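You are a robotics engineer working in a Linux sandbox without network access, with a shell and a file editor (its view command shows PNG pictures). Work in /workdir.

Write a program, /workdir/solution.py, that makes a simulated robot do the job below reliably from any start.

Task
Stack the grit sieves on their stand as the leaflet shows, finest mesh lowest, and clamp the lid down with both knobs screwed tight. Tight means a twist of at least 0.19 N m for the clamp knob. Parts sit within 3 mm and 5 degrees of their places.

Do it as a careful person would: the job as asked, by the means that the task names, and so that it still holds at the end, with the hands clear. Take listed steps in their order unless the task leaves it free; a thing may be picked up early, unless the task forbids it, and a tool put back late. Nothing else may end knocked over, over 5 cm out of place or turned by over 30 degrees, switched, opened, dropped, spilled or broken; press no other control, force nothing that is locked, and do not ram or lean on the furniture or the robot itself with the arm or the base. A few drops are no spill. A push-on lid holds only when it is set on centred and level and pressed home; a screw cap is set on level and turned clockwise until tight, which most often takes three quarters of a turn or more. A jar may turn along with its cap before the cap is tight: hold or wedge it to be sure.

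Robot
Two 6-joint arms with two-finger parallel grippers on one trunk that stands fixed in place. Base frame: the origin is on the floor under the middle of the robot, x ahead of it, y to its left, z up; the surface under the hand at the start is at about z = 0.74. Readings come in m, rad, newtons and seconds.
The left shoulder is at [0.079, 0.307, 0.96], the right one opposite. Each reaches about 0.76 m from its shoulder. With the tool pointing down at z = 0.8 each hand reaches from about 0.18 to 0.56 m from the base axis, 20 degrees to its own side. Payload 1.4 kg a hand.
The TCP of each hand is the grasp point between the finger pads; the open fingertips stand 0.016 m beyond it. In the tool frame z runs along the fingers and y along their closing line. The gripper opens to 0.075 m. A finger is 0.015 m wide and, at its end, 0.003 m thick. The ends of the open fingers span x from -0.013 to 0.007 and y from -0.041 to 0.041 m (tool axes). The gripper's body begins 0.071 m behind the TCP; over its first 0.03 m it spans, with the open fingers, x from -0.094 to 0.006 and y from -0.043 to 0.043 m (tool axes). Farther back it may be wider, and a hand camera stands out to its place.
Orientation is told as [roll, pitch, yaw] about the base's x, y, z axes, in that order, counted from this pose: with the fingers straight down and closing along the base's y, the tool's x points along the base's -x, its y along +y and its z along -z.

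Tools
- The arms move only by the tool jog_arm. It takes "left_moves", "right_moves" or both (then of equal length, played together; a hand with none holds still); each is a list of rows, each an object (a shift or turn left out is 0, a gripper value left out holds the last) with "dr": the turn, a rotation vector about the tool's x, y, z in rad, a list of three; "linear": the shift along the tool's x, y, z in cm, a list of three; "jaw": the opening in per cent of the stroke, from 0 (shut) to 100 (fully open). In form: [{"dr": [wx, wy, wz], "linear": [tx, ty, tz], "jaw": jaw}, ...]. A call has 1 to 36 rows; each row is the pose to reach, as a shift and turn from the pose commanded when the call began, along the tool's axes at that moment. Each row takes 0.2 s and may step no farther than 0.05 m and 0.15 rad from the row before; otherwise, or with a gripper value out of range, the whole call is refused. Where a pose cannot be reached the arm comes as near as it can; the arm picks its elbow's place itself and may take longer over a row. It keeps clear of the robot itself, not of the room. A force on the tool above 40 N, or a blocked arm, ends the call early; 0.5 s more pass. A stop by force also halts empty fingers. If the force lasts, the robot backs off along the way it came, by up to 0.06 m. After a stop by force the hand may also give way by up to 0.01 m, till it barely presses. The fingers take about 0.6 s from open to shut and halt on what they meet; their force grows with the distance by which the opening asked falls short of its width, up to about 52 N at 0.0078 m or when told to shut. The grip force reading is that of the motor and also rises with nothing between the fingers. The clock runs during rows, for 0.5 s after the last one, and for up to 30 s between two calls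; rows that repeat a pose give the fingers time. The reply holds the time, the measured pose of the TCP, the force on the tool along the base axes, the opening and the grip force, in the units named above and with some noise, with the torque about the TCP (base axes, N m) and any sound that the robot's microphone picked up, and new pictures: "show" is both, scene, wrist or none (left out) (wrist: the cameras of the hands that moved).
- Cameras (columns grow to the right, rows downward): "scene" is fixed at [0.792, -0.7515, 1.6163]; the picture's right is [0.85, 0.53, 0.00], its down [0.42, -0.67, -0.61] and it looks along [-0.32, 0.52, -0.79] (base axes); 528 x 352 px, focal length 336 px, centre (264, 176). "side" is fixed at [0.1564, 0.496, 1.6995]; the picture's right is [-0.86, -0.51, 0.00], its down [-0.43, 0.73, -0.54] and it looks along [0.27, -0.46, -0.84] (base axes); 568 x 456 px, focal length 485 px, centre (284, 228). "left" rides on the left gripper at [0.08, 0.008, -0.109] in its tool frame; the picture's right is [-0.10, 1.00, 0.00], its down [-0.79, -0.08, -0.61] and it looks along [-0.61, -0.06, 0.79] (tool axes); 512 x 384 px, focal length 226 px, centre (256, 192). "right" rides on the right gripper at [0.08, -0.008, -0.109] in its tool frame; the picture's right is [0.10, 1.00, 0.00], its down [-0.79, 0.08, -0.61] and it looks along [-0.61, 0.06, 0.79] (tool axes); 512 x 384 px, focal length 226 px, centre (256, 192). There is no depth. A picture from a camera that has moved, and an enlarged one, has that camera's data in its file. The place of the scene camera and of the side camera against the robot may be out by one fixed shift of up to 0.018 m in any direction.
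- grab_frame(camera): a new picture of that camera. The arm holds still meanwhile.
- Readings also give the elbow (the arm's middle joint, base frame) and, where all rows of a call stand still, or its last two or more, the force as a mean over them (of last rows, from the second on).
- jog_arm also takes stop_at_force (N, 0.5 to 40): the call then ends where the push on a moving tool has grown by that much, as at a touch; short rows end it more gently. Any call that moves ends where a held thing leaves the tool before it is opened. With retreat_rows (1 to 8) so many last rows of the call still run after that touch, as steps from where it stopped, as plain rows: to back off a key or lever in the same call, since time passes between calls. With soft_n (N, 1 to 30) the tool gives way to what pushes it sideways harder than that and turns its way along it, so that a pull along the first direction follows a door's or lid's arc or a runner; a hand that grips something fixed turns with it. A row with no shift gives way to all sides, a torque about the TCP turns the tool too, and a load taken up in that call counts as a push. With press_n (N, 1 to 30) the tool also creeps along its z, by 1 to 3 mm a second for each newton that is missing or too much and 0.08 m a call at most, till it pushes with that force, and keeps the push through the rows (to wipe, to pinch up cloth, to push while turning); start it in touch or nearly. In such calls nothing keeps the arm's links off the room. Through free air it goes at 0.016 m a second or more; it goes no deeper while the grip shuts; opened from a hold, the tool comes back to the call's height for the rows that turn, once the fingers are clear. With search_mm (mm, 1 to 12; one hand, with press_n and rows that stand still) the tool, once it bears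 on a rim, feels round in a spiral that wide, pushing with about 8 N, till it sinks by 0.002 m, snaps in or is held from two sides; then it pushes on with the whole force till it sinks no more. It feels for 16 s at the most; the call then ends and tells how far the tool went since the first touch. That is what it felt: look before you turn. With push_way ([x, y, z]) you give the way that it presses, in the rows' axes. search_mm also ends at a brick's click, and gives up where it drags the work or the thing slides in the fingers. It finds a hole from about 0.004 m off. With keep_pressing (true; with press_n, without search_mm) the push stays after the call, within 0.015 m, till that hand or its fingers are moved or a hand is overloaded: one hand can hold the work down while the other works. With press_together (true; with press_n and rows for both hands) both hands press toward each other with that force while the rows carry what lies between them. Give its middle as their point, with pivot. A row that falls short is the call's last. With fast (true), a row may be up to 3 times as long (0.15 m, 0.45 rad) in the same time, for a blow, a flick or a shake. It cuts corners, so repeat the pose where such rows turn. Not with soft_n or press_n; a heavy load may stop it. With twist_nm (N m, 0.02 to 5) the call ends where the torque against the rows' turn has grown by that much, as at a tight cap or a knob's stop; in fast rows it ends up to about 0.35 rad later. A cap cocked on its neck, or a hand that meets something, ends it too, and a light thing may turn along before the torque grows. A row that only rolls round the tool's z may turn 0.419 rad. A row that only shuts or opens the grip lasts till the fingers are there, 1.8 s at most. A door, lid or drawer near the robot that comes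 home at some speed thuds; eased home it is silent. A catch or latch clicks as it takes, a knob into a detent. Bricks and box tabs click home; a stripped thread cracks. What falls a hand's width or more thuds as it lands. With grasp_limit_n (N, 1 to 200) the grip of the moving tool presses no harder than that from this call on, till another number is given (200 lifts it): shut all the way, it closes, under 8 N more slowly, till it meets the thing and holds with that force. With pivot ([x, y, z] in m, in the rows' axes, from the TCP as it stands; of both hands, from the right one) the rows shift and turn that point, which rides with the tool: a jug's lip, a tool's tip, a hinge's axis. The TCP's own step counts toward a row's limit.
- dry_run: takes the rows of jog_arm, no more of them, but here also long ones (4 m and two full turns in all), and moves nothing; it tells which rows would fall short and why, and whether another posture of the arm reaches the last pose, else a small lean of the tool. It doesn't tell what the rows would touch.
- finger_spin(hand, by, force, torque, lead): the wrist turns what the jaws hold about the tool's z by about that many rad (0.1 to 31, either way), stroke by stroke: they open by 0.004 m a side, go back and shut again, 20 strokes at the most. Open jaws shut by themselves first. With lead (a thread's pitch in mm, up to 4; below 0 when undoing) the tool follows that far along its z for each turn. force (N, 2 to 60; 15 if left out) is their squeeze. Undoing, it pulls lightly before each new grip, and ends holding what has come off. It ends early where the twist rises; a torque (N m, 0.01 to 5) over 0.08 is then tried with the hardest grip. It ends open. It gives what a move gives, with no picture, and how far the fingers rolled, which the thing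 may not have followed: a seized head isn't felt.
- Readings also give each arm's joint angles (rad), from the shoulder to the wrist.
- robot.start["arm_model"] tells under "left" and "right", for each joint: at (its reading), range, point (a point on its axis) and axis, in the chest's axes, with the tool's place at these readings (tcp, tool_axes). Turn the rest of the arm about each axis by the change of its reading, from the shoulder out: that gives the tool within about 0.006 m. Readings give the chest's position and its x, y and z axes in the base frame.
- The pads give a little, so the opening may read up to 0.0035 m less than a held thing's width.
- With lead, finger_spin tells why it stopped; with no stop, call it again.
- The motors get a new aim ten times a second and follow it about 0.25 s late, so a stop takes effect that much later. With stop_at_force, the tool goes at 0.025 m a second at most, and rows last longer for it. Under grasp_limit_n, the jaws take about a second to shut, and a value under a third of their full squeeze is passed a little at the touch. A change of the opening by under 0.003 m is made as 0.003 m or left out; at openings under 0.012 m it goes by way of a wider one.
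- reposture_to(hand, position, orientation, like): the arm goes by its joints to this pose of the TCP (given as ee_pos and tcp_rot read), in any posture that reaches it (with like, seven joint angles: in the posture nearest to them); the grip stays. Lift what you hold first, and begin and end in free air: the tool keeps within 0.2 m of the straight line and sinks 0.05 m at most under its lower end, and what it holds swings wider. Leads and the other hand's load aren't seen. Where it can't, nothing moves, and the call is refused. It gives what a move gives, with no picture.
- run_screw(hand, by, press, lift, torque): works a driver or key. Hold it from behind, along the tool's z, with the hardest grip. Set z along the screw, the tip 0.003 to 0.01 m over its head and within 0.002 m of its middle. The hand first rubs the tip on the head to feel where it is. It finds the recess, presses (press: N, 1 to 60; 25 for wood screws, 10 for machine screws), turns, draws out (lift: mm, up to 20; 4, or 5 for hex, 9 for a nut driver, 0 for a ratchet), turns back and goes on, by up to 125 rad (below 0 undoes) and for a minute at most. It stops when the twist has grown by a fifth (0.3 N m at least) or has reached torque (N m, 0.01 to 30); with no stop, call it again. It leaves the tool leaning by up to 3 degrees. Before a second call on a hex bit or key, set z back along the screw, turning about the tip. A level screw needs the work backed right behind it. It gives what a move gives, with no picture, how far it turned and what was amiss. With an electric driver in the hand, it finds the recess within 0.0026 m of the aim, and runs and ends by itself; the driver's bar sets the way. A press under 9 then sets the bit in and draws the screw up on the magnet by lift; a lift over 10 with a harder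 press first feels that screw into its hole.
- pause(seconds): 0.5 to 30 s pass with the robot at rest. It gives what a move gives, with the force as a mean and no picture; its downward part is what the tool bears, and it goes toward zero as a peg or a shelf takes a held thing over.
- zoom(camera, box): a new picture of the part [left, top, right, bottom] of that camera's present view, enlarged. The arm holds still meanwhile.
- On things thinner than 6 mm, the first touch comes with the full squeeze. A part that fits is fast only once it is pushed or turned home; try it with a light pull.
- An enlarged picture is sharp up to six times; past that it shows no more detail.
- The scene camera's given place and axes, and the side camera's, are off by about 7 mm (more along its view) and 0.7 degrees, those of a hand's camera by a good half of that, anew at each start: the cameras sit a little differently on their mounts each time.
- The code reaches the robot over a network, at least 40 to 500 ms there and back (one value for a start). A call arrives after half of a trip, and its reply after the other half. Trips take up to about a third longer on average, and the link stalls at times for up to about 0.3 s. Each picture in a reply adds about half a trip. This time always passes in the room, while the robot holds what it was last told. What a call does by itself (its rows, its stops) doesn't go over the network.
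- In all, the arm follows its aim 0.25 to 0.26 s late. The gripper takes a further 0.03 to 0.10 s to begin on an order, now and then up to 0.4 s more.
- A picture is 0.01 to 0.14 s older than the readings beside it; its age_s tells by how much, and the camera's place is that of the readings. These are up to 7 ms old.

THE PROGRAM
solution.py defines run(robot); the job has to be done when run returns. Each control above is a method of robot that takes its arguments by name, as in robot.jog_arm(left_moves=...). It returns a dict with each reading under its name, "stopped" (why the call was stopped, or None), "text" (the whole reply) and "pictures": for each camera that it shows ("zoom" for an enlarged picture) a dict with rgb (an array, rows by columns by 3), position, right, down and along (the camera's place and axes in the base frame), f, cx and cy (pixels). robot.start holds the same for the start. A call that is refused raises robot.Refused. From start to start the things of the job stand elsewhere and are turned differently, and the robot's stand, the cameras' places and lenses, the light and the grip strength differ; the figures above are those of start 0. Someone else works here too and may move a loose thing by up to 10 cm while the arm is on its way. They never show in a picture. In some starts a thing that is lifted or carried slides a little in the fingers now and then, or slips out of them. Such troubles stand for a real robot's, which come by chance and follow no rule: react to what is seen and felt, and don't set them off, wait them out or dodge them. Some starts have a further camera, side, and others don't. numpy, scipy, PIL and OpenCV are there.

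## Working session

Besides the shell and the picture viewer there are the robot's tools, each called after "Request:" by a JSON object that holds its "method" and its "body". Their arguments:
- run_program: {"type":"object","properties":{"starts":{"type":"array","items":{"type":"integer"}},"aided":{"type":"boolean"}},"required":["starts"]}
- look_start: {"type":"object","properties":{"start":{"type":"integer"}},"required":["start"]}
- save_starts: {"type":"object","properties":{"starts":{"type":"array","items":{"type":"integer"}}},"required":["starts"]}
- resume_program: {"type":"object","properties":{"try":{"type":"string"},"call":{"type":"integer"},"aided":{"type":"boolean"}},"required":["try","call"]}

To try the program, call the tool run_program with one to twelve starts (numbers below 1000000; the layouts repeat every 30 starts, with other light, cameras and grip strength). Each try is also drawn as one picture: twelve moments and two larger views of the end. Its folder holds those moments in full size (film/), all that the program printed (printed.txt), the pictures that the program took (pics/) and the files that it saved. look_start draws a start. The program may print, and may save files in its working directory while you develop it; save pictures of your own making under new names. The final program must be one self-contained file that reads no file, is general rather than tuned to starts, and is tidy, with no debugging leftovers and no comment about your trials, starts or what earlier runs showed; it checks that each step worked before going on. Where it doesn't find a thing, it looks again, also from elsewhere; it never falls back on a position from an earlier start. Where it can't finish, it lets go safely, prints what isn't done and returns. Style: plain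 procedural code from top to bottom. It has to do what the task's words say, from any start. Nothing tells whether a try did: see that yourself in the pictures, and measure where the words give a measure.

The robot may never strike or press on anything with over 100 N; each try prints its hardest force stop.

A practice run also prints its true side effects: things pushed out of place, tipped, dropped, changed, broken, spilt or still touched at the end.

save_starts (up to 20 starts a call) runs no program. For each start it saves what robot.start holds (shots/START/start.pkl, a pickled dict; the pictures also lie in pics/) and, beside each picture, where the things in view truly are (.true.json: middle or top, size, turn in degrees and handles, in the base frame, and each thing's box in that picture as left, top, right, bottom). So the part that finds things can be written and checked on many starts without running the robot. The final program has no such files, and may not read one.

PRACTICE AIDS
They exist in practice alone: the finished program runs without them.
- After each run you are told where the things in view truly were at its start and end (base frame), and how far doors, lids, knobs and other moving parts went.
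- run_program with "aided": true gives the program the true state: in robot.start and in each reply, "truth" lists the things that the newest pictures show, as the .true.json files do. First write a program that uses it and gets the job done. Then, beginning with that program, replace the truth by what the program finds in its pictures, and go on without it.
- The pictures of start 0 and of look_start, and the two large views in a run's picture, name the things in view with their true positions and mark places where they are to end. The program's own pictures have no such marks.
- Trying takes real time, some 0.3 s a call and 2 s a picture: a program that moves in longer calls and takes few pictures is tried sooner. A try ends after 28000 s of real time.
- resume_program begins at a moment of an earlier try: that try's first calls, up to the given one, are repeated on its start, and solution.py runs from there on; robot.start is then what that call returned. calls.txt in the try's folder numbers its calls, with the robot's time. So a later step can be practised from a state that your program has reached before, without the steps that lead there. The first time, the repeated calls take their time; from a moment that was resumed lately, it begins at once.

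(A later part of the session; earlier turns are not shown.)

View /tmp/m.png

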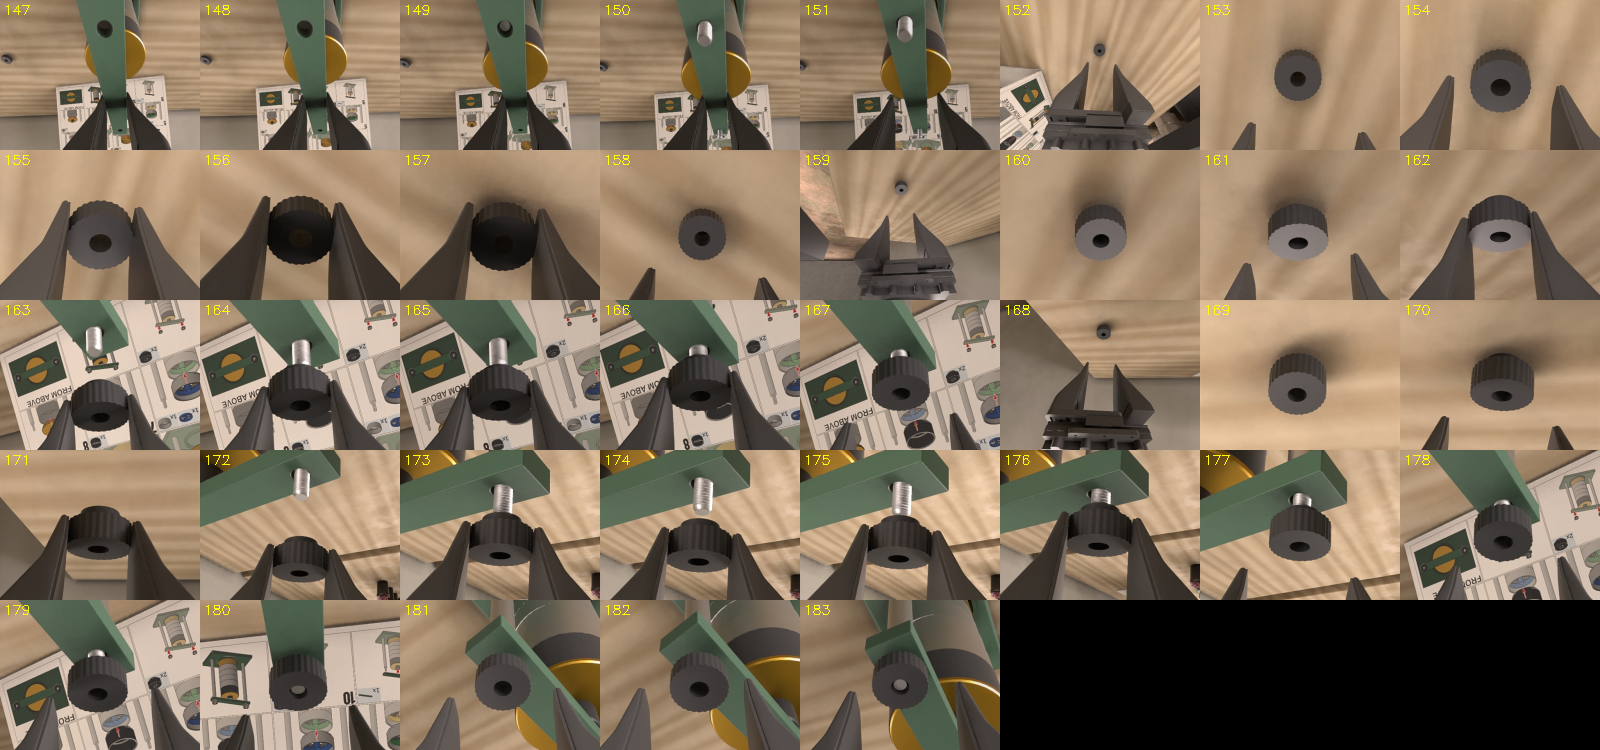

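```bash
cd /workdir && cmp solution.py dev/final_v5.py && echo same && wc -l solution.py && python -m pyflakes solution.py; grep -n -i -E "truth|open\(|pickle|imwrite|\.save\(|debug|trial|start [0-9]" solution.py | head -20; ls; ls dev | head -80
```

```text
same
1740 solution.py
dev
pics
runs
shots
solution.py
start0
a1.py
a2.py
a3.py
a4.py
b1.py
b10.py
b2.py
b3.py
b4.py
b5.py
b6.py
b7.py
b8.py
b9.py
base0.py
build.py
c1.py
c2.py
c3.py
c4.py
c5.py
c6.py
c7.py
c8.py
c9.py
d1.py
d2.py
d3.py
d4.py
devlog.py
dr1.py
dr2.py
dr3.py
dr4.py
dr5.py
e1.py
e2.py
e3.py
e4.py
e5.py
f1.py
f2.py
f3.py
final_v1.py
final_v2.py
final_v3.py
final_v4.py
final_v5.py
g1.py
g2.py
g3.py
geo.py
h1.py
h2.py
h3.py
h4.py
h5.py
k1.py
k2.py
k3.py
k4.py
kin.py
l1.py
l2.py
l3.py
lab
lib.py
lint.py
logs.py
mask.py
mont.py
mp.py
ms.py
mv.py
mz.py
p1.py
p2.py
p3.py
p4.py
python3.13: No module named pyflakes
```

```bash
cd /workdir && sed -n 1,400p solution.py
```

```text
"""Stack the grit sieves on their stand, finest mesh lowest, and clamp the lid down with the bar and both knobs.

The hand cameras survey the table; fitting the parts' shapes to the pictures gives a map and the arms' own errors.
Each part is looked at again before it is taken, lined up with its seat by sight, lowered, and checked once let go.
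The knobs are then turned stroke by stroke until the twist says that they are tight.

Lengths are in m and angles in rad unless told otherwise; a pose is a 4 x 4 matrix.
"""
from itertools import product
from types import SimpleNamespace as Record

import cv2
import numpy as np
from scipy import ndimage
from scipy.linalg import block_diag
from scipy.spatial.transform import Rotation

TABLE = 0.74
UP = np.array([0.0, 0.0, 1.0])


# ---------------------------------------------------------------- poses

def rot(axis, angle):
    """Rotation matrices about a coordinate axis, for one angle or an array of them."""
    R = np.zeros(np.shape(angle) + (3, 3))
    i, j = (axis + 1) % 3, (axis + 2) % 3
    R[..., axis, axis] = 1
    R[..., i, i] = R[..., j, j] = np.cos(angle)
    R[..., j, i] = np.sin(angle)
    R[..., i, j] = -R[..., j, i]
    return R


def expm(v):
    return Rotation.from_rotvec(v).as_matrix()


def logm(R):
    return Rotation.from_matrix(R).as_rotvec()


def pose(R, p):
    T = np.zeros(np.broadcast_shapes(np.shape(R)[:-2], np.shape(p)[:-1]) + (4, 4))
    T[..., :3, :3], T[..., :3, 3], T[..., 3, 3] = R, p, 1
    return T


def inv(T):
    return np.linalg.inv(T)


def carry(T, points):
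    return points @ T[:3, :3].T + T[:3, 3]


def shifted(T, shift):
    return pose(T[..., :3, :3], T[..., :3, 3] + shift)


def nudged(T, step, pivot):
    """T turned by step[3:] about the pivot and shifted by step[:3]."""
    turn = expm(step[3:])
    return pose(turn @ T[:3, :3], pivot + turn @ (T[:3, 3] - pivot) + step[:3])


def upright(x, y, z=TABLE, yaw=0.0):
    return pose(rot(2, yaw), [x, y, z])


def yaw_of(T):
    return np.arctan2(T[1, 0], T[0, 0])


def tilt_of(T):
    return np.arccos(np.clip(T[2, 2], -1, 1))


# ---------------------------------------------------------------- the arms

DOWN = np.diag([-1.0, 1.0, -1.0])
Q_LOW = np.array([-2.0, -1.535, 0.035, -1.535, 0.035, -2.059])
Q_HIGH = np.array([2.0, 2.059, 3.054, 1.535, 3.106, 2.059])
UPPER, FORE, FORE_BEND, WRIST = 0.264, np.hypot(0.06, 0.245), np.arctan2(0.06, 0.245), 0.074
TCP_OFFSET = np.array([0.044, 0.0, 0.1663])
SAG = np.array([0.0058, 0.0045, 0.007])
PLAY, STROKE = 0.0026, 0.075
# An arm's errors: six joint offsets, shift and turn of its mount, shift and turn of its camera.
USUAL_ERROR = -0.014 * np.eye(18)[10]
ERROR_SD = np.array([0.01] * 3 + [0.03] * 3 + [0.004] * 3 + [0.005, 0.006, 0.002] + [0.0005] * 3 + [0.006] * 3)


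def tool_rotation(yaw, pitch):
    """Fingers closing level, leaning by `pitch` from straight down toward the heading `yaw`."""
    return rot(2, yaw) @ rot(1, -np.asarray(pitch)) @ DOWN


def links(side, q):
    """Frames of the upper arm, forearm, wrist and tool on the arm's mount, for one set of joint angles or many."""
    R1 = rot(2, side * q[..., 0])
    R2 = R1 @ rot(1, q[..., 1])
    R3 = R2 @ rot(1, q[..., 2])
    R4 = R3 @ rot(1, q[..., 3])
    R6 = R4 @ rot(0, side * (q[..., 4] - np.pi / 2)) @ rot(2, side * q[..., 5])
    shoulder = 0.02 * R1[..., 0]
    elbow = shoulder + UPPER * R2[..., 2]
    wrist = elbow + R3 @ [-0.06, 0, 0.245]
    return pose(R2, shoulder), pose(R3, elbow), pose(R4, wrist), pose(R6, wrist + WRIST * R4[..., 2] + R6 @ TCP_OFFSET)


def joints(side, T):
    """Elbow-up joint angles for tool poses on the arm's mount."""
    R = T[..., :3, :3]
    hub = T[..., :3, 3] - R @ TCP_OFFSET
    heading = np.arctan2(hub[..., 1], hub[..., 0])
    M = rot(2, -heading) @ R
    swing = -np.arcsin(np.clip(M[..., 1, 2], -1, 1))
    pitch = np.arctan2(M[..., 0, 2], M[..., 2, 2]) % (2 * np.pi)
    roll = np.arctan2(M[..., 1, 0], M[..., 1, 1])
    r = np.hypot(hub[..., 0], hub[..., 1]) - 0.02 - WRIST * np.sin(pitch)
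    z = hub[..., 2] - WRIST * np.cos(pitch)
    bend = np.arccos(np.clip((r * r + z * z - UPPER ** 2 - FORE ** 2) / (2 * UPPER * FORE), -1, 1))
    lift = np.arctan2(r, z) - np.arctan2(FORE * np.sin(bend), UPPER + FORE * np.cos(bend))
    bend = bend + FORE_BEND
    return np.stack([side * heading, lift, bend, pitch - lift - bend, side * swing + np.pi / 2, side * roll], -1)


def joint_room(q):
    """How far joint angles are from the nearest limit or a stretched elbow; below 0 is out of reach."""
    return np.minimum(np.minimum(q - Q_LOW, Q_HIGH - q).min(-1), (q[..., 2] - FORE_BEND - 0.2) / 2)


def mount(side, error=np.zeros(18)):
    return pose(expm(error[9:12]), error[6:9] + [0.06, -0.3 * side, 0.96])


def give(q, error, play):
    """How far the links stand from what their motors read."""
    offset = np.zeros(q.shape) + error[:6]
    offset[..., 0] += play
    offset[..., 1:4] += SAG * np.sin(np.cumsum(q[..., 1:4], -1))
    return offset


def true_links(arm, q):
    return [mount(arm.side, arm.error) @ T for T in links(arm.side, q + give(q, arm.error, arm.play))]


def tool_pose(arm):
    return true_links(arm, arm.q)[3]


def held_pose(arm):
    return tool_pose(arm) @ inv(arm.hold)


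def camera_poses(arm, q, play, error):
    tool = mount(arm.side, error) @ links(arm.side, q + give(q, error, play))[3]
    return tool @ pose(expm(error[15:]), error[12:15]) @ arm.eye


def motor_angles(arm, T):
    """The joint readings that bring the true tool to the poses T."""
    q = joints(arm.side, inv(mount(arm.side, arm.error)) @ T)
    return q - give(q, arm.error, arm.play)


def read_pose(reply, hand):
    return pose(Rotation.from_euler('xyz', reply[hand + '_tcp_rot']).as_matrix() @ DOWN, reply[hand + '_ee_pos'])


def picture_pose(picture):
    return pose(Rotation.from_matrix(np.array([picture['right'], picture['down'], picture['along']]).T).as_matrix(),
                picture['position'])


def new_arm(start, hand, side):
    """An arm's state; `hold` is the tool's pose on a held part.

    `lens` is the hand camera as it is given, `eye` its measured pose on the tool, `wood` the table's colour in it.
    """
    tool, picture = read_pose(start, hand), start['pictures'][hand]
    lens = Record(T=inv(tool) @ picture_pose(picture), f=picture['f'], centre=np.array([picture['cx'], picture['cy']]),
                  size=2 * np.array([picture['cx'], picture['cy']]))
    return Record(hand=hand, side=side, q=joints(side, inv(mount(side)) @ tool), error=USUAL_ERROR, play=0.0,
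                  lens=lens, eye=lens.T, wood=None, width=STROKE, parked=False, part=None, hold=None)


def reading_pose(arm, q):
    return mount(arm.side) @ links(arm.side, q)[3]


def note_angles(arm, q):
    arm.play, arm.q = np.clip(arm.play - (q[0] - arm.q[0]), -PLAY, PLAY), q


# ---------------------------------------------------------------- the shapes of things

def turned(*profile, at=0.0):
    """A solid of revolution from its closed (radius, height) profile in mm, outer side going up."""
    return Record(at=np.array([at, 0.0, 0.0]), profile=np.array(profile, float) / 1000)


def polyline(*points):
    return list(zip(np.array(points[:-1]) / 1000, np.array(points[1:]) / 1000))


def circle(radius, z, count=40):
    a = (np.arange(count) + 0.5) * 2 * np.pi / count
    return np.c_[radius * np.cos(a), radius * np.sin(a), np.full(count, z)]


def new_shape(height, radius, solids=(), lines=(), box=None, skin=None, middle=None):
    """`lines` are straight edges, `box` hides what is behind it, and at `skin` the colour is read."""
    return Record(height=height, radius=radius, solids=solids, lines=lines, box=box, skin=skin, round=not lines,
                  middle=UP * (0.8 * height if middle is None else middle))


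def slab(x, y, top, corners=False):
    edges = [line for z in (0, top) for line in polyline((x, y, z), (-x, y, z), (-x, -y, z), (x, -y, z), (x, y, z))]
    edges += [polyline((u, v, 0), (u, v, top))[0] for u in (-x, x) for v in (-y, y) if corners]
    return {'lines': edges, 'box': np.array([[-x, -y, 0], [x, y, top]]) / 1000}


POST, SHOULDER, STUD_TOP, BASE, SPIGOT = 0.078, 0.221, 0.246, 0.016, 0.008
FOOT = (37.5, 0), (38.4, 1.2), (38.4, 8), (42, 8)
PEG = turned((0, 2), (7, 2), (7, 23), (6, 24), (0, 24))
SHAPES = {
    'pan': new_shape(0.034, 0.042, [turned((0, 0), (41, 0), (42, 1), (42, 34), (40.2, 34), (39.2, 33), (39.2, 4), (0, 4))],
                     skin=circle(0.0391, 0.022)),
    'frame': new_shape(0.036, 0.042, [turned(*FOOT, (42, 36), (40.2, 36), (39.2, 35), (39.2, 8), (33, 8), (33, 7.5),
                                             (35.5, 7.5), (35.5, 0))], skin=circle(0.0391, 0.024)),
    'collar': new_shape(0.044, 0.042, [turned(*FOOT, (42, 44), (40.2, 44), (39.2, 43), (39.2, 8.2), (35.3, 8.2), (35.3, 0))],
                        skin=circle(0.0391, 0.03)),
    'insert': new_shape(0.024, 0.0385, [turned((38.5, 0), (38.5, 12.5), (35, 12.5), (35, 0)), PEG],
                        skin=np.vstack([circle(0.0386, 0.006), circle(0.0349, 0.007), circle(0.0071, 0.015, 16)]), middle=0.014),
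    'peg': new_shape(0.024, 0.007, [PEG]),
    'lid': new_shape(0.03, 0.042, [turned((0, 0), *FOOT, (42, 10.5), (41, 11.5), (13, 11.5), (13, 29), (12, 30), (0, 30))],
                     skin=circle(0.007, 0.03), middle=0.015),
    'knob': new_shape(0.015, 0.013, [turned((8, 0), (8, 5), (12.8, 5), (12.8, 15), (4.2, 15), (4.2, 0))],
                      skin=circle(0.0085, 0.015)),
    'bar': new_shape(0.012, 0.095, [turned((r, z), (0, z), at=x) for x in (-POST, POST) for r, z in ((6, 0), (4.8, 12))],
                     **slab(95, 11.85, 12, corners=True), skin=circle(0.006, 0.012) * [10, 1, 1]),
    'stand': new_shape(STUD_TOP, 0.1, [turned((48, 16), (48, 23), (44.6, 23), (42.6, 21), (42.6, 16))]
                       + [turned((0, 16), (7.5, 16), (7.5, 221), (4, 221), (4, 244), (2.8, 246), (0, 246), at=x)
                          for x in (-POST, POST)], **slab(100, 60, 16), skin=circle(0.054, BASE), middle=0.05),
    'point': new_shape(0.0, 0.0),
    'leaflet': new_shape(0.265, 0.21, middle=0.03,
                         lines=polyline((0, 210, 265), (-96, 210, 0), (-96, -210, 0), (0, -210, 265)))}
OPEN_FINGERS = new_shape(0.016, 0.04, middle=0.0, lines=[
    line for s in (-1, 1) for line in polyline(
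        (-28.3, 37.5 * s, -10), (-7.7, 37.5 * s, 16), (4.2, 37.5 * s, 16), (4.8, 40.1 * s, 16), (5.2, 44.7 * s, -11.9),
        (5.1, 55 * s, -36.4))])


# ---------------------------------------------------------------- fitting a shape to a picture

def blocked(shape, points, eye):
    """Which of the points the shape hides from the eye (all in the shape's frame)."""
    ray = eye - points
    ray /= np.linalg.norm(ray, axis=1)[:, None]
    hit = np.zeros(len(points), bool)
    with np.errstate(all='ignore'):
        for solid in shape.solids:
            p = points - solid.at
            a, b, c = (ray[:, :2] ** 2).sum(1), (p[:, :2] * ray[:, :2]).sum(1), (p[:, :2] ** 2).sum(1)
            for (r0, z0), (r1, z1) in zip(solid.profile, np.roll(solid.profile, -1, 0)):
                if z0 == z1:
                    t = (z0 - p[:, 2]) / ray[:, 2]
                    r = np.sqrt(a * t * t + 2 * b * t + c)
                    hit |= (t > 4e-4) & (r > min(r0, r1)) & (r < max(r0, r1))
                elif r0 or r1:
                    k = (r1 - r0) / (z1 - z0)
                    m, n = r0 + k * (p[:, 2] - z0), k * ray[:, 2]
                    qa, qb, qc = a - n * n, b - m * n, c - m * m
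                    root = np.sqrt(qb * qb - qa * qc)
                    for t in ((-qb - root) / qa, (-qb + root) / qa):
                        z = p[:, 2] + t * ray[:, 2]
                        hit |= (t > 4e-4) & (z > min(z0, z1)) & (z < max(z0, z1))
        if shape.box is not None:
            t = (shape.box[:, None] - points) / ray
            hit |= t.max(0).min(1) > np.maximum(t.min(0).max(1), 0) + 4e-4
    return hit


def outline(shape, eye, spacing):
    """Points and directions of the edges of a shape that are seen from the eye; short edges get extra points."""
    points, ways, lines = [], [], list(shape.lines)
    for solid in shape.solids:
        e = eye - solid.at
        for (r, z), (r1, z1) in zip(solid.profile, np.roll(solid.profile, -1, 0)):
            if r > 0:
                ring = circle(r, z, max(24, int(2 * np.pi * r / spacing)))
                points.append(solid.at + ring)
                ways.append(np.cross(UP, ring) / r)
            if r == r1 and z1 > z and 0 < r < np.hypot(*e[:2]):
                for a in np.arctan2(e[1], e[0]) + np.array([-1, 1]) * np.arccos(r / np.hypot(*e[:2])):
                    foot = solid.at + [r * np.cos(a), r * np.sin(a), z]
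                    lines.append((foot, foot + UP * (z1 - z)))
    for a, b in lines:
        length = np.linalg.norm(b - a)
        count = max(2, int(min(length, np.sqrt(0.03 * length)) / spacing))
        points.append(a + np.outer((np.arange(count) + 0.5) / count, b - a))
        ways.append(np.tile((b - a) / length, (count, 1)))
    points, ways = np.vstack(points), np.vstack(ways)
    seen = ~blocked(shape, points, eye)
    return points[seen], ways[seen]


def pixels(view, points):
    """Picture coordinates of points given in the camera's frame."""
    return points[..., :2] / np.maximum(points[..., 2:], 1e-3) * view.f + view.centre


def sample(image, uv):
    uv = uv.astype(np.float32)
    return cv2.remap(image, uv[..., 0], uv[..., 1], cv2.INTER_LINEAR, borderMode=cv2.BORDER_CONSTANT)


def gradients(rgb):
    """Colour gradients against the local brightness."""
    smooth = cv2.GaussianBlur(rgb, (0, 0), 0.7)
    level = cv2.GaussianBlur(smooth, (0, 0), 8) + 25
    return [cv2.Scharr(smooth, cv2.CV_32F, i, 1 - i) / 32 / level for i in (1, 0)]


def edge_field(gx, gy, grain):
    """Thin edges as vectors of twice their angle, so that dark-to-light equals light-to-dark."""
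    xx, yy, xy = (gx * gx).sum(2), (gy * gy).sum(2), (gx * gy).sum(2)
    size, angle = xx + yy, 0.5 * np.arctan2(2 * xy, xx - yy)
    grid = np.dstack(np.meshgrid(np.arange(gx.shape[1]), np.arange(gx.shape[0])))
    step = np.dstack([np.cos(angle), np.sin(angle)])
    crest = (size >= sample(size, grid + step)) & (size >= sample(size, grid - step))
    return (np.dstack([xx - yy, 2 * xy]) * (crest / (size + (5 * grain) ** 2))[..., None]).astype(np.float32)


def grain_of(gx, gy):
    return float(np.clip(np.sqrt(np.percentile((gx * gx + gy * gy).sum(2), 35)), 0.003, 0.02))


def make_view(picture, eye):
    """A picture made ready for fitting; `eye` is the camera's pose on the tool."""
    rgb = np.asarray(picture['rgb'], np.float32)
    gx, gy = gradients(rgb)
    grain = grain_of(gx, gy)
    return Record(rgb=rgb, f=picture['f'], centre=np.array([picture['cx'], picture['cy']]) - 0.5, gx=gx, gy=gy, grain=grain,
                  eye=eye, field=edge_field(gx, gy, grain), free=np.pad(np.ones(np.array(rgb.shape[:2]) - 4, np.float32), 2))


def hide_gripper(view, opening):
    """Mark the gripper's own pixels as not free."""
    tip = [(x, y, 16) for x in (-8, 5) for y in (0, 2.6)]
    waist = [(x, y, -12) for x in (-30, 5.2) for y in (0, 7.2)]
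    root = [(x, y, -58) for x in (-70, 5.2) for y in (0, 27)]
    rail = [(x, y, z) for x in (-94, 8) for y in (-46, 46) for z in (-55, -100)]
    pieces = [(np.array(piece) / 1000 + [0, opening / 2, 0]) * [1, s, 1] for piece in (tip + waist, waist + root) for s in (-1, 1)]
    pad = 0.0015 * np.vstack([np.eye(3), -np.eye(3)])
    for piece in pieces + [np.array(rail) / 1000]:
        uv = pixels(view, carry(inv(view.eye), (piece[:, None] + pad).reshape(-1, 3)))
        cv2.fillConvexPoly(view.free, cv2.convexHull(np.round(uv).astype(np.int32)), 0)


def in_sight(view, points, covers):
    """Which points of the camera's frame are in the picture and not behind the gripper or a (shape, pose) of `covers`."""
    uv = pixels(view, points)
    before_gripper = (carry(view.eye, points)[:, 0] > 0.008) & (uv > 2).all(1) & (uv + 3 < view.free.shape[::-1]).all(1)
    keep = (points[:, 2] > 0.03) & (before_gripper | (sample(view.free, uv[None])[0] > 0.99))
    for shape, T in covers:
        keep &= ~blocked(shape, carry(inv(T), points), inv(T)[:3, 3])
    return keep


def seen_edges(view, shape, T, covers):
    """Visible edge points of a shape at T in the camera's frame, their picture normals, and their share of all."""
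    eye = inv(T)[:3, 3]
    points, ways = outline(shape, eye, 4 * np.linalg.norm(eye - shape.middle) / view.f)
    points, ways = carry(T, points), ways @ T[:3, :3].T
    if shape is SHAPES['bar']:
        # Seen along its length, many of its points fall on the same few pixels; they count once.
        first = np.sort(np.unique(pixels(view, points) // 4, axis=0, return_index=True)[1])
        points, ways = points[first], ways[first]
    keep = in_sight(view, points, covers)
    along = pixels(view, points + 1e-4 * ways) - pixels(view, points)
    normals = along[:, ::-1] * [1, -1] / np.maximum(np.linalg.norm(along, axis=1), 1e-9)[:, None]
    return points[keep], normals[keep], keep.mean()


def slopes(view, points, normals, pivot):
    """How many pixels each edge moves across itself for a shift and for a turn about the pivot."""
    slope = np.c_[normals, -(normals * points[:, :2]).sum(1) / points[:, 2]] * view.f / points[:, 2:]
    return np.c_[slope, np.cross(points - pivot, slope)]


def sweep(view, points, normals, steps, pivot, blur):
    """How well the edge points match the picture after each step of shift and turn."""
    pick = np.linspace(0, len(points) - 1, min(len(points), 200)).astype(int)
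    nx, ny = normals[pick].T
    points = (points[pick] - pivot) @ expm(-steps[:, 3:]) + (pivot + steps[:, None, :3])
    found = sample(cv2.GaussianBlur(view.field * view.free[..., None], (0, 0), blur) * (2.5 * blur), pixels(view, points))
    return np.clip(found[..., 0] * (nx * nx - ny * ny) + found[..., 1] * 2 * nx * ny, -0.3, 0.9).mean(1)
```

```bash
cd /workdir && sed -n 400,800p solution.py
```

```text
    return np.clip(found[..., 0] * (nx * nx - ny * ny) + found[..., 1] * 2 * nx * ny, -0.3, 0.9).mean(1)


def crests(view, uv, normals, reach):
    """Offsets and strengths of the picture's edges across each model edge."""
    steps = np.arange(-reach, reach + 0.1, 0.5)
    line = uv[:, None] + normals[:, None] * steps[None, :, None]
    along = normals[:, None, ::-1] * [1, -1]
    gx, gy = (sum(sample(g, line + k * along) for k in (-1.5, 0, 1.5)) / 3 for g in (view.gx, view.gy))
    nx, ny = normals[:, 0, None, None], normals[:, 1, None, None]
    across, aslant = np.linalg.norm(gx * nx + gy * ny, axis=2), np.linalg.norm(gx * ny - gy * nx, axis=2)
    a, b, c = across[:, :-2], across[:, 1:-1], across[:, 2:]
    around = (np.roll(across, 5, 1) + np.roll(across, -5, 1))[:, 1:-1] / 2
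    power = np.maximum(b - 1.5 * aslant[:, 1:-1] - 0.4 * np.minimum(around, b), 0)
    strength = ((b > a) & (b >= c)) * power ** 2 / (power ** 2 + (2.5 * view.grain) ** 2)
    offset = steps[1:-1] + 0.25 * np.clip((a - c) / np.minimum(a - 2 * b + c, -1e-9), -2, 2)
    best = np.argsort(-strength, axis=1)[:, :6]
    return np.take_along_axis(offset, best, 1), np.take_along_axis(strength, best, 1)


def refine(view, shape, T, guess, prior, covers, enough):
    """Pull the shape's edges onto the picture's, from T; `prior` weighs the distance from `guess`.

    A pose that shows fewer than `enough` edge points scores less, or it would gain by hiding those that don't match.
    """
    for reach, widths, tries in [(9, (1.2, 0.9, 0.7), 60)] + 3 * [(4, (0.8, 0.6, 0.5, 0.5), 1)]:
        points, normals, share = seen_edges(view, shape, T, covers)
        if len(points) < 15:
            return None
        offset, strength = crests(view, pixels(view, points), normals, reach)
        pivot = carry(T, shape.middle)
        J = slopes(view, points, normals, pivot)
        bias = np.r_[pivot - carry(guess, shape.middle), logm(T[:3, :3] @ guess[:3, :3].T)]
        spread = np.linalg.cholesky(inv(J.T @ J / len(J) / 1.3 ** 2 + prior))
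        steps = np.random.default_rng(1).normal(size=(tries, 6)) @ spread.T
        steps[0] = 0
        for i, width in enumerate(np.repeat(widths, 3)):
            miss = offset[None] - (steps @ J.T)[..., None]
            vote = strength * np.exp(-0.5 * (miss / width) ** 2)
            score = vote.max(2).sum(1) / max(len(points), enough)
            merit = score - 0.004 * (((bias + steps) @ prior) * (bias + steps)).sum(1)
            if i in (3, 6):
                keep = np.argsort(-merit)[:8]
                steps, miss, vote = steps[keep], miss[keep], vote[keep]
            vote *= min(1.0, 60 / len(J)) / width ** 2 / (vote.sum(2, keepdims=True) + 0.15)
            info = (J.T[None] * vote.sum(2)[:, None]) @ J
            pull = (vote * miss).sum(2) @ J - (bias + steps) @ prior
            steps = steps + np.linalg.solve(info + prior, pull[..., None])[..., 0]
        best = np.argmax(merit)
        T = nudged(T, steps[best], pivot)
        if tries == 1 and np.linalg.norm(steps[best, 3:]) < 0.03:
            break
    return Record(T=T, score=score[best], merit=merit[best], info=info[best], share=share, f=view.f)


def locate(view, shape, guess, across, along, turn, covers=(), slides=np.zeros((0, 6))):
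    """The best fit of a shape near its guessed pose in the camera's frame, or None.

    The guess is good to `across` and `along` the line of sight and to the angle `turn`. Three `slides`, each a shift
    and a turn about the shape's middle, tell in what further ways it may be off.
    """
    points, normals, _ = seen_edges(view, shape, guess, covers)
    if len(points) < 15:
        return None
    middle = carry(guess, shape.middle)
    ray = middle / np.linalg.norm(middle)
    right = np.cross([0, 1, 0], ray) / np.hypot(ray[0], ray[2])
    ways = np.vstack([slides, block_diag([across * right, across * np.cross(ray, right), along * ray], turn * np.eye(3))])
    reach = np.percentile(abs(slopes(view, points, normals, middle) @ ways[:3].T), 90, axis=0) + 0.1
    spacing = max(2, np.cbrt(np.prod(5 * reach + 2) / 12000))
    grid = np.stack(np.meshgrid(*[np.arange(-int(2.5 / s), int(2.5 / s) + 1) * s for s in np.maximum(spacing / reach, 0.1)],
                                indexing='ij'), -1)
    steps = grid.reshape(-1, 3) @ ways[:3]
    match = sweep(view, points, normals, steps, middle, 0.7 * spacing).reshape(grid.shape[:3])
    tops = np.flatnonzero((match == ndimage.maximum_filter(match, 3)) & (match >= 0.6 * match.max()))
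    fits = [refine(view, shape, nudged(guess, steps[i], middle), guess, inv(ways.T @ ways), covers, 0.85 * len(points))
            for i in tops[np.argsort(-match.ravel()[tops])[:3]]]
    return max(filter(None, fits), key=lambda fit: fit.merit, default=None)


# ---------------------------------------------------------------- finding things on the table

# Colour against the table's: log of red over green, of blue over green, and of the brightness.
COLOURS = {'pan': (0.35, -1.7, -0.95), 'frame': (-0.08, 0.16, -0.12), 'collar': (-0.08, 0.15, -1.25), 'lid': (-0.1, 0.18, -0.6),
           'red insert': (0.87, 0.07, -0.8), 'yellow insert': (0.1, -1.0, -0.53), 'green insert': (-0.67, -0.38, -0.8),
           'blue insert': (-0.5, 0.68, -0.66), 'knob': (-0.1, 0.18, -0.7), 'bar': (-0.35, 0.02, -0.33), 'stand': (-0.35, 0.03, -0.48)}
# The heights at which the boldest circle of a round part may lie.
RIMS = {'pan': (0.034, 0.02), 'frame': (0.036, 0.02), 'collar': (0.044, 0.02), 'insert': (0.012,), 'lid': (0.012,), 'knob': (0.015,)}
CELL = 0.002
FLOOR_PLAN = np.dstack(np.meshgrid(np.arange(0.12, 0.9, CELL), np.arange(-0.98, 0.76, CELL), indexing='ij'))


def shape_of(name):
    return SHAPES[name.split()[-1]]


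def tint(rgb):
    level = np.log(np.asarray(rgb) + 8)
    return np.stack([level[..., 0] - level[..., 1], level[..., 2] - level[..., 1], level.mean(-1)], -1)


def colour_gap(colour, name):
    """Distance from the named thing's colour; up to about 1 is a match."""
    usual = np.array(COLOURS[name])
    return np.linalg.norm((colour - usual) / ([0.09, 0.09, 0.45] + [0.45, 0.45, 0.15] * abs(usual)), axis=-1)


def is_wood(view, colour):
    return (abs(colour - view.arm.wood)[..., :2] < 0.1).all(-1)


def colour_miss(view, name, T):
    """The colour gap of a thing at T in the camera's frame, judged against the table around it."""
    shape = shape_of(name)
    skin, around = (tint(sample(view.rgb, pixels(view, carry(T, points))[None])[0])[in_sight(view, carry(T, points), [(shape, T)])]
                    for points in (shape.skin, np.vstack([circle(shape.radius + out, 0) for out in (0.025, 0.06)])))
    around = around[is_wood(view, around)]
    return colour_gap(np.median(skin, 0) - np.median(around, 0), name) if min(len(skin), len(around)) >= 5 else np.inf


def looks_like(view, name, fit):
    """Whether a fit is the named thing; gloss changes colours, so a close fit makes up for some colour."""
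    return fit.score > (0.5 if name == 'knob' else 0.3) and colour_miss(view, name, fit.T) < 1 + 3 * max(fit.score - 0.4, 0)


def from_above(view, camera, height):
    """The picture laid on a level plane over the table, and where it has data."""
    points = carry(inv(camera), np.dstack([FLOOR_PLAN, np.full(FLOOR_PLAN.shape[:2], TABLE + height)]))
    uv = pixels(view, points)
    return sample(view.rgb, uv), (sample(view.free, uv) > 0.99) & (points[..., 2] > 0.03) & (points[..., 2] < view.f / 450)


def table_tint(views):
    """The table's colour in a camera, each of which has its own cast: the table fills most of these views."""
    plans = (from_above(view, camera_of(view), 0.0) for view in views)
    return np.median(tint(np.vstack([rgb[valid] for rgb, valid in plans])), 0)


def circle_spots(view, camera, height, radius, band):
    """Places where the picture has a level circle of about this radius."""
    rgb, valid = from_above(view, camera, height)
    field = edge_field(*gradients(rgb), view.grain) * ndimage.binary_erosion(valid, iterations=3)[..., None]
    reach = int((radius + 2 * band) / CELL)
    v, u = np.mgrid[-reach:reach + 1, -reach:reach + 1]
    ring = np.exp(-((np.hypot(u, v) * CELL - radius) / band) ** 4) * CELL / (2 * np.pi * radius)
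    match = sum(cv2.filter2D(field[..., i], -1, ring * wave(2 * np.arctan2(v, u))) for i, wave in enumerate((np.cos, np.sin)))
    match = cv2.GaussianBlur(match, (0, 0), 1)
    tops = np.argwhere((match == ndimage.maximum_filter(match, reach)) & (match > 0.3))
    return [FLOOR_PLAN[i, j] for i, j in sorted(tops, key=lambda top: -match[tuple(top)])[:12]]


def find_round(view, wanted):
    """The names and fits of the wanted round things that the picture shows on the table."""
    camera, found = camera_of(view), []
    for names, height, radius, band in (([name for name in wanted if name != 'knob'], 0.024, 0.039, 0.006),
                                        ([name for name in wanted if name == 'knob'], 0.015, 0.0128, 0.003)):
        for x, y in circle_spots(view, camera, height, radius, band) if names else ():
            ray = np.array([x, y, TABLE + height]) - camera[:3, 3]
            guesses = []
            for name in names:
                for rim in RIMS[name.split()[-1]]:
                    at = camera[:3, 3] + ray * (TABLE + rim - camera[2, 3]) / ray[2]
                    guess = inv(camera) @ upright(*at[:2])
                    guesses.append((colour_miss(view, name, guess), name, guess))
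            matches = []
            for miss, name, guess in sorted(guesses, key=lambda entry: entry[0])[:4]:
                fit = miss < (1.5 if matches else 3) and locate(view, shape_of(name), guess, 0.004, 0.02, 0.05)
                if fit and fit.share > 0.55 and looks_like(view, name, fit):
                    matches.append((name, fit))
            found += sorted(matches, key=lambda match: 0.15 * colour_miss(view, match[0], match[1].T) - match[1].score)[:1]
    return found


def find_flat(views, name):
    """The likeliest pose of the bar, the stand or the leaflet, from the colours of the table in all the pictures."""
    votes = seen = np.zeros(FLOOR_PLAN.shape[:2])
    for view in views:
        rgb, valid = from_above(view, camera_of(view), 0.0 if name == 'leaflet' else 0.013)
        colour = tint(rgb)
        wood = valid & is_wood(view, colour)
        if wood.sum() > 500:
            colour -= np.median(colour[wood], 0)
            like = colour[..., 1] - colour[..., 0] > 0.13 if name == 'leaflet' else colour_gap(colour, name) < 1
            votes, seen = votes + (like & valid), seen + valid
    share, rest = (cv2.resize(np.float32(count / (seen + 0.3)), None, fx=0.5, fy=0.5, interpolation=cv2.INTER_AREA)
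                   for count in (votes, seen - votes))
    half, yaws = {'bar': ((0.012, 0.095), range(0, 180, 3)), 'stand': ((0.06, 0.1), range(0, 180, 3)),
                  'leaflet': ((0.05, 0.21), range(-30, 31, 2))}[name]
    reach = int((half[1] + 0.04) / (2 * CELL))
    x, y = np.mgrid[-reach:reach + 1, -reach:reach + 1] * 2 * CELL
    best = []
    for yaw in np.radians(yaws):
        out = np.maximum(abs(x * np.cos(yaw) + y * np.sin(yaw)) - half[0], abs(y * np.cos(yaw) - x * np.sin(yaw)) - half[1])
        inside, border = out < 0, (out >= 0) & (out < 0.016) & ((x * np.cos(yaw) + y * np.sin(yaw) < 0) | (name != 'leaflet'))
        match = np.prod([cv2.filter2D(image, -1, mask / mask.sum(), borderType=cv2.BORDER_CONSTANT)
                         for image, mask in ((share, inside), (rest, border))], 0)
        i, j = np.unravel_index(match.argmax(), match.shape)
        best.append((match[i, j], *(FLOOR_PLAN[2 * i, 2 * j] + CELL / 2), yaw))
    match, x, y, yaw = max(best)
    if match < 0.15:
        return None
    return upright(x, y, TABLE, yaw) @ (upright(0.052, 0, 0) if name == 'leaflet' else upright(0, 0, 0, np.pi / 2))


# ---------------------------------------------------------------- the map, and the arms' errors

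def new_spot(name, T):
    return Record(name=name, T=T, z=T[2, 3], lost=False, seated=name in ('stand', 'leaflet'))


def on_table(T):
    return T[2, 3] < TABLE + 0.008 and tilt_of(T) < 0.07


def facing(thing, T, heading):
    """The pose T with its x axis toward the heading: a round thing may be turned freely, the bar end for end."""
    if shape_of(thing.name).round:
        y = np.cross(T[:3, 2], heading)
        y /= np.linalg.norm(y)
        return pose(np.array([np.cross(y, T[:3, 2]), y, T[:3, 2]]).T, T[:3, 3])
    return T if T[:3, 0] @ heading > 0 else T @ upright(0, 0, 0, np.pi)


def move_spot(job, thing, T):
    """Note that a thing now stands at T; its earlier sightings still serve the calibration."""
    former = Record(**vars(thing))
    for sighting in job.sightings:
        if sighting.spot is thing:
            sighting.spot = former
    T = upright(*T[:2, 3], TABLE, yaw_of(T)) if on_table(T) else T
    thing.T, thing.z, thing.lost = T, T[2, 3], False


def add_sighting(job, shot, name, fit, spot=None):
    shape = shape_of(name)
    ray = carry(fit.T, shape.middle)
    doubt = inv(fit.info / 1.5 ** 2 + np.diag([0.02 ** -2] * 3 + [0.3 ** -2] * 3)) + np.diag([0.0005 ** 2] * 3 + [0.012 ** 2] * 3)
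    doubt[:3, :3] += np.outer(ray, ray) * (0.5 * np.linalg.norm(ray) / fit.f / shape.radius) ** 2
    doubt *= 100 if name == 'leaflet' else 1
    job.sightings.append(Record(arm=shot.arm, q=shot.q, play=shot.play, name=name, T=fit.T, score=fit.score * fit.share,
                                spot=spot, weight=np.linalg.cholesky(inv(doubt)).T))


def camera_of(shot):
    return camera_poses(shot.arm, shot.q, shot.play, shot.arm.error)


def calibrate(job, scales=(4, 3)):
    """Fit the arms' errors and the spots of the things to all sightings; `scales` tell what counts as an outlier."""
    used = [s for s in job.sightings if s.spot]
    if not used:
        return
    spots = list({id(s.spot): s.spot for s in used}.values())
    owner = np.array([[spot is s.spot for spot in spots].index(True) for s in used])
    hand = np.array([s.arm is job.arms[1] for s in used], int)
    q, play, seen, weight = (np.array([getattr(s, key) for s in used]) for key in ('q', 'play', 'T', 'weight'))
    middle = np.array([np.r_[shape_of(s.name).middle, 1] for s in used])[..., None]
    axes = np.array([UP if shape_of(s.name).round else (0.5, 0.5, 0.5) for s in used])

    def misses(errors, places):
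        cameras = np.empty_like(seen)
        for i, arm in enumerate(job.arms):
            cameras[hand == i] = camera_poses(arm, q[hand == i], play[hand == i], errors[i])
        T = inv(cameras) @ pose(rot(2, places[owner, 3]), places[owner, :3])
        turn = np.cross(seen[:, :3, :3], T[:, :3, :3], axis=1) @ axes[..., None]
        return (weight @ np.concatenate([((T - seen) @ middle)[:, :3], turn], 1))[..., 0]

    errors = np.array([arm.error for arm in job.arms])
    places = np.array([(*spot.T[:3, 3], yaw_of(spot.T)) for spot in spots])
    expected = np.r_[USUAL_ERROR, USUAL_ERROR, np.ravel([(*place[:2], spot.z, place[3]) for spot, place in zip(spots, places)])]
    prior = np.r_[ERROR_SD, ERROR_SD, np.ravel([(1, 1, 0.0002 if spot.z == TABLE else 0.001, 1) for spot in spots])] ** -2.0
    rows = np.arange(len(used))
    for scale in scales:
        miss = misses(errors, places)
        J = np.zeros((len(used), 6, len(prior)))
        for k in range(18):
            J[rows, :, 18 * hand + k] = (misses(errors + 1e-6 * np.eye(18)[k], places) - miss) / 1e-6
        for k in range(4):
            J[rows, :, 36 + 4 * owner + k] = (misses(errors, places + 1e-6 * np.eye(4)[k]) - miss) / 1e-6
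        trust = 1 / np.sqrt(1 + (miss ** 2).sum(1) / scale ** 2)
        J, miss = (J * trust[:, None, None]).reshape(-1, len(prior)), (miss * trust[:, None]).ravel()
        state = np.r_[errors.ravel(), places.ravel()]
        state -= np.linalg.solve(J.T @ J + np.diag(prior), J.T @ miss + prior * (state - expected))
        errors, places = state[:36].reshape(2, 18), state[36:].reshape(-1, 4)
    for arm, error in zip(job.arms, errors):
        arm.error = error
    for spot, place in zip(spots, places):
        spot.T = upright(*place)


def gather(job, names, radius):
    """Group the sightings of round things into spots, as many of a name as `names` holds, the best seen first."""
    spots = []
    for name in sorted(set(names)):
        left = [s for s in job.sightings if s.name == name]
        places = np.reshape([(camera_of(s) @ s.T)[:2, 3] for s in left], (-1, 2))
        support = np.array([s.score for s in left])
        close = np.linalg.norm(places[:, None] - places, axis=2) < radius
        for s in left:
            s.spot = None
        for _ in range(names.count(name)):
            if support.any():
                best = np.argmax(close @ support * (support > 0))
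                members = np.flatnonzero(close[best] & (support > 0))
                spots.append(new_spot(name, upright(*np.median(places[members], 0))))
                for i in members:
                    left[i].spot = spots[-1]
                support[np.linalg.norm(places - places[best], axis=1) < max(radius, 1.8 * shape_of(name).radius)] = 0
    return spots


# ---------------------------------------------------------------- keeping clear of things

FINGER_BALLS = np.array([(x, 0.8 * r, z, r) for z, r, xs in (
    (0.012, 0.004, (-0.007, 0.001)), (0.002, 0.005, (-0.014, -0.007, 0.0)), (-0.011, 0.006, (-0.023, -0.012, -0.001)),
    (-0.027, 0.009, (-0.034, -0.019, -0.004)), (-0.046, 0.013, (-0.048, -0.028, -0.008))) for x in xs])
HAND_BALLS = np.array([(x, y, -0.07, 0.018) for x in (-0.08, -0.056, -0.032, -0.008) for y in (-0.03, 0, 0.03)]
                      + [(-0.044, 0, z, 0.034) for z in (-0.1, -0.125, -0.15, -0.172)] + [(-0.078, 0, -0.095, 0.022)]
                      + [(x, 0, -0.113, 0.011) for x in (0, 0.02, 0.04, 0.06)] + [(0.082, 0, -0.111, 0.022)])
LINK_BALLS = (np.array([(0, 0, z, 0.05) for z in (0.18, 0.26)]),
              np.array([(-0.06, 0, z, 0.042) for z in (0.03, 0.08, 0.125, 0.165, 0.205, 0.245)]),
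              np.array([(-0.06, 0, 0.074, 0.038), (-0.05, 0, 0.035, 0.038)]))
POLAR_SCALE = np.array([0.4, 1, 1, 0.15, 0.15, 0.15])


def block(x, y, top, radius, half=(0, 0), yaw=0.0, bottom=0.0):
    """An upright obstacle with a rounded-rectangle footprint."""
    return x, y, yaw, half[0], half[1], radius, (top + bottom) / 2, (top - bottom) / 2


def blocks_of(name, T):
    (x, y, z), yaw, shape = T[:3, 3], yaw_of(T), shape_of(name)
    if name == 'stand':
        return [block(x, y, z + BASE, 0, (0.1, 0.06), yaw), block(x, y, z + 0.023, 0.048)] + [
            block(*carry(T, np.array([s, 0, top])), radius) for s in (-POST, POST)
            for top, radius in ((SHOULDER, 0.0075), (STUD_TOP, 0.004))]
    if name == 'leaflet':
        return [block(x, y, z + shape.height * k / 6, 0.008, (0.016 * (7 - k), 0.21), yaw) for k in range(1, 7)]
    if name == 'bar':
        return [block(x, y, z + shape.height, 0, (0.095, 0.012), yaw, z)]
    return [block(x, y, z + shape.height, shape.radius, bottom=z)]


def blocks_around(job, thing):
    return [b for other in job.things if other is not thing and not other.lost for b in blocks_of(other.name, other.T)]


def is_under(b, T):
    """Whether the block is what a part at T stands on or in."""
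    return b[6] - b[7] < T[2, 3] - 0.001 and gap(np.array([[*T[:2, 3], b[6]]]), 0, [b]) == 0


def fixed_blocks(job, arm):
    """The robot's plate, the arm's own foot, the other arm where it rests, and what lies beside the work area."""
    return [block(0.03, 0, 0.9, 0.008, (0.12, 0.44), bottom=0.83), block(0.06, -0.3 * arm.side, 0.99, 0.05),
            block(0.11, 0.35 * arm.side, 1.3, 0.08, (0.07, 0), arm.side * np.pi / 4, 0.9)] + job.sides


def hull_points(name):
    shape = shape_of(name)
    if name == 'bar':
        return np.array([(x, y, z) for x in np.linspace(-0.095, 0.095, 11) for y in (-0.012, 0.012) for z in (0, 0.012)])
    return np.vstack([circle(shape.radius, 0, 16), circle(shape.radius / 2, 0, 6), circle(shape.radius, shape.height, 16)])


def body(arm, q, opening, load=np.zeros((0, 3))):
    """Centres and radii of balls that cover the fingers, the load, the hand and the arm, in that order."""
    finger = FINGER_BALLS + [0, opening / 2, 0, 0]
    tool = np.vstack([finger, finger * [1, -1, 1, 1], np.c_[load, np.full(len(load), 0.001)], HAND_BALLS])
    frames = true_links(arm, q)
    sets = list(zip(frames[3:] + frames[:3], (tool,) + LINK_BALLS))
    centres = [balls[:, :3] @ np.swapaxes(T[..., :3, :3], -1, -2) + T[..., None, :3, 3] for T, balls in sets]
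    return np.concatenate(centres, -2), np.concatenate([balls[:, 3] for _, balls in sets])


def gap(centres, radii, blocks):
    """The least distance between a set of balls and the blocks."""
    x, y, z = np.ascontiguousarray(np.moveaxis(centres, -1, 0), np.float32)
    least = np.ones_like(x)
    for bx, by, yaw, hx, hy, radius, bz, hz in np.array(blocks, np.float32):
        u, v = x - bx, y - by
        if hx or hy:
            c, s = np.cos(yaw), np.sin(yaw)
            u, v = np.maximum(abs(c * u + s * v) - hx, 0), np.maximum(abs(c * v - s * u) - hy, 0)
        side, up = np.maximum(np.sqrt(u * u + v * v) - radius, 0), np.maximum(abs(z - bz) - hz, 0)
        least = np.minimum(least, side * side + up * up)
    return (np.sqrt(least) - radii).min(-1)


def polar(arm, T):
    """A tool pose as bearing, radius and height from the arm's foot, heading against the bearing, roll and pitch."""
    x, y, z = T[:3, 3] - mount(arm.side)[:3, 3]
    bearing = np.arctan2(y, x)
    heading, roll, pitch = Rotation.from_matrix(rot(2, -bearing) @ T[:3, :3] @ DOWN).as_euler('ZXY')
    return np.array([bearing, np.hypot(x, y), z, heading, roll, -pitch])


def from_polar(arm, u):
    bearing, radius, z, heading, roll, pitch = np.moveaxis(u, -1, 0)
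    return pose(rot(2, bearing + heading) @ rot(0, roll) @ rot(1, -pitch) @ DOWN,
                mount(arm.side)[:3, 3] + np.stack([radius * np.cos(bearing), radius * np.sin(bearing), z], -1))
```

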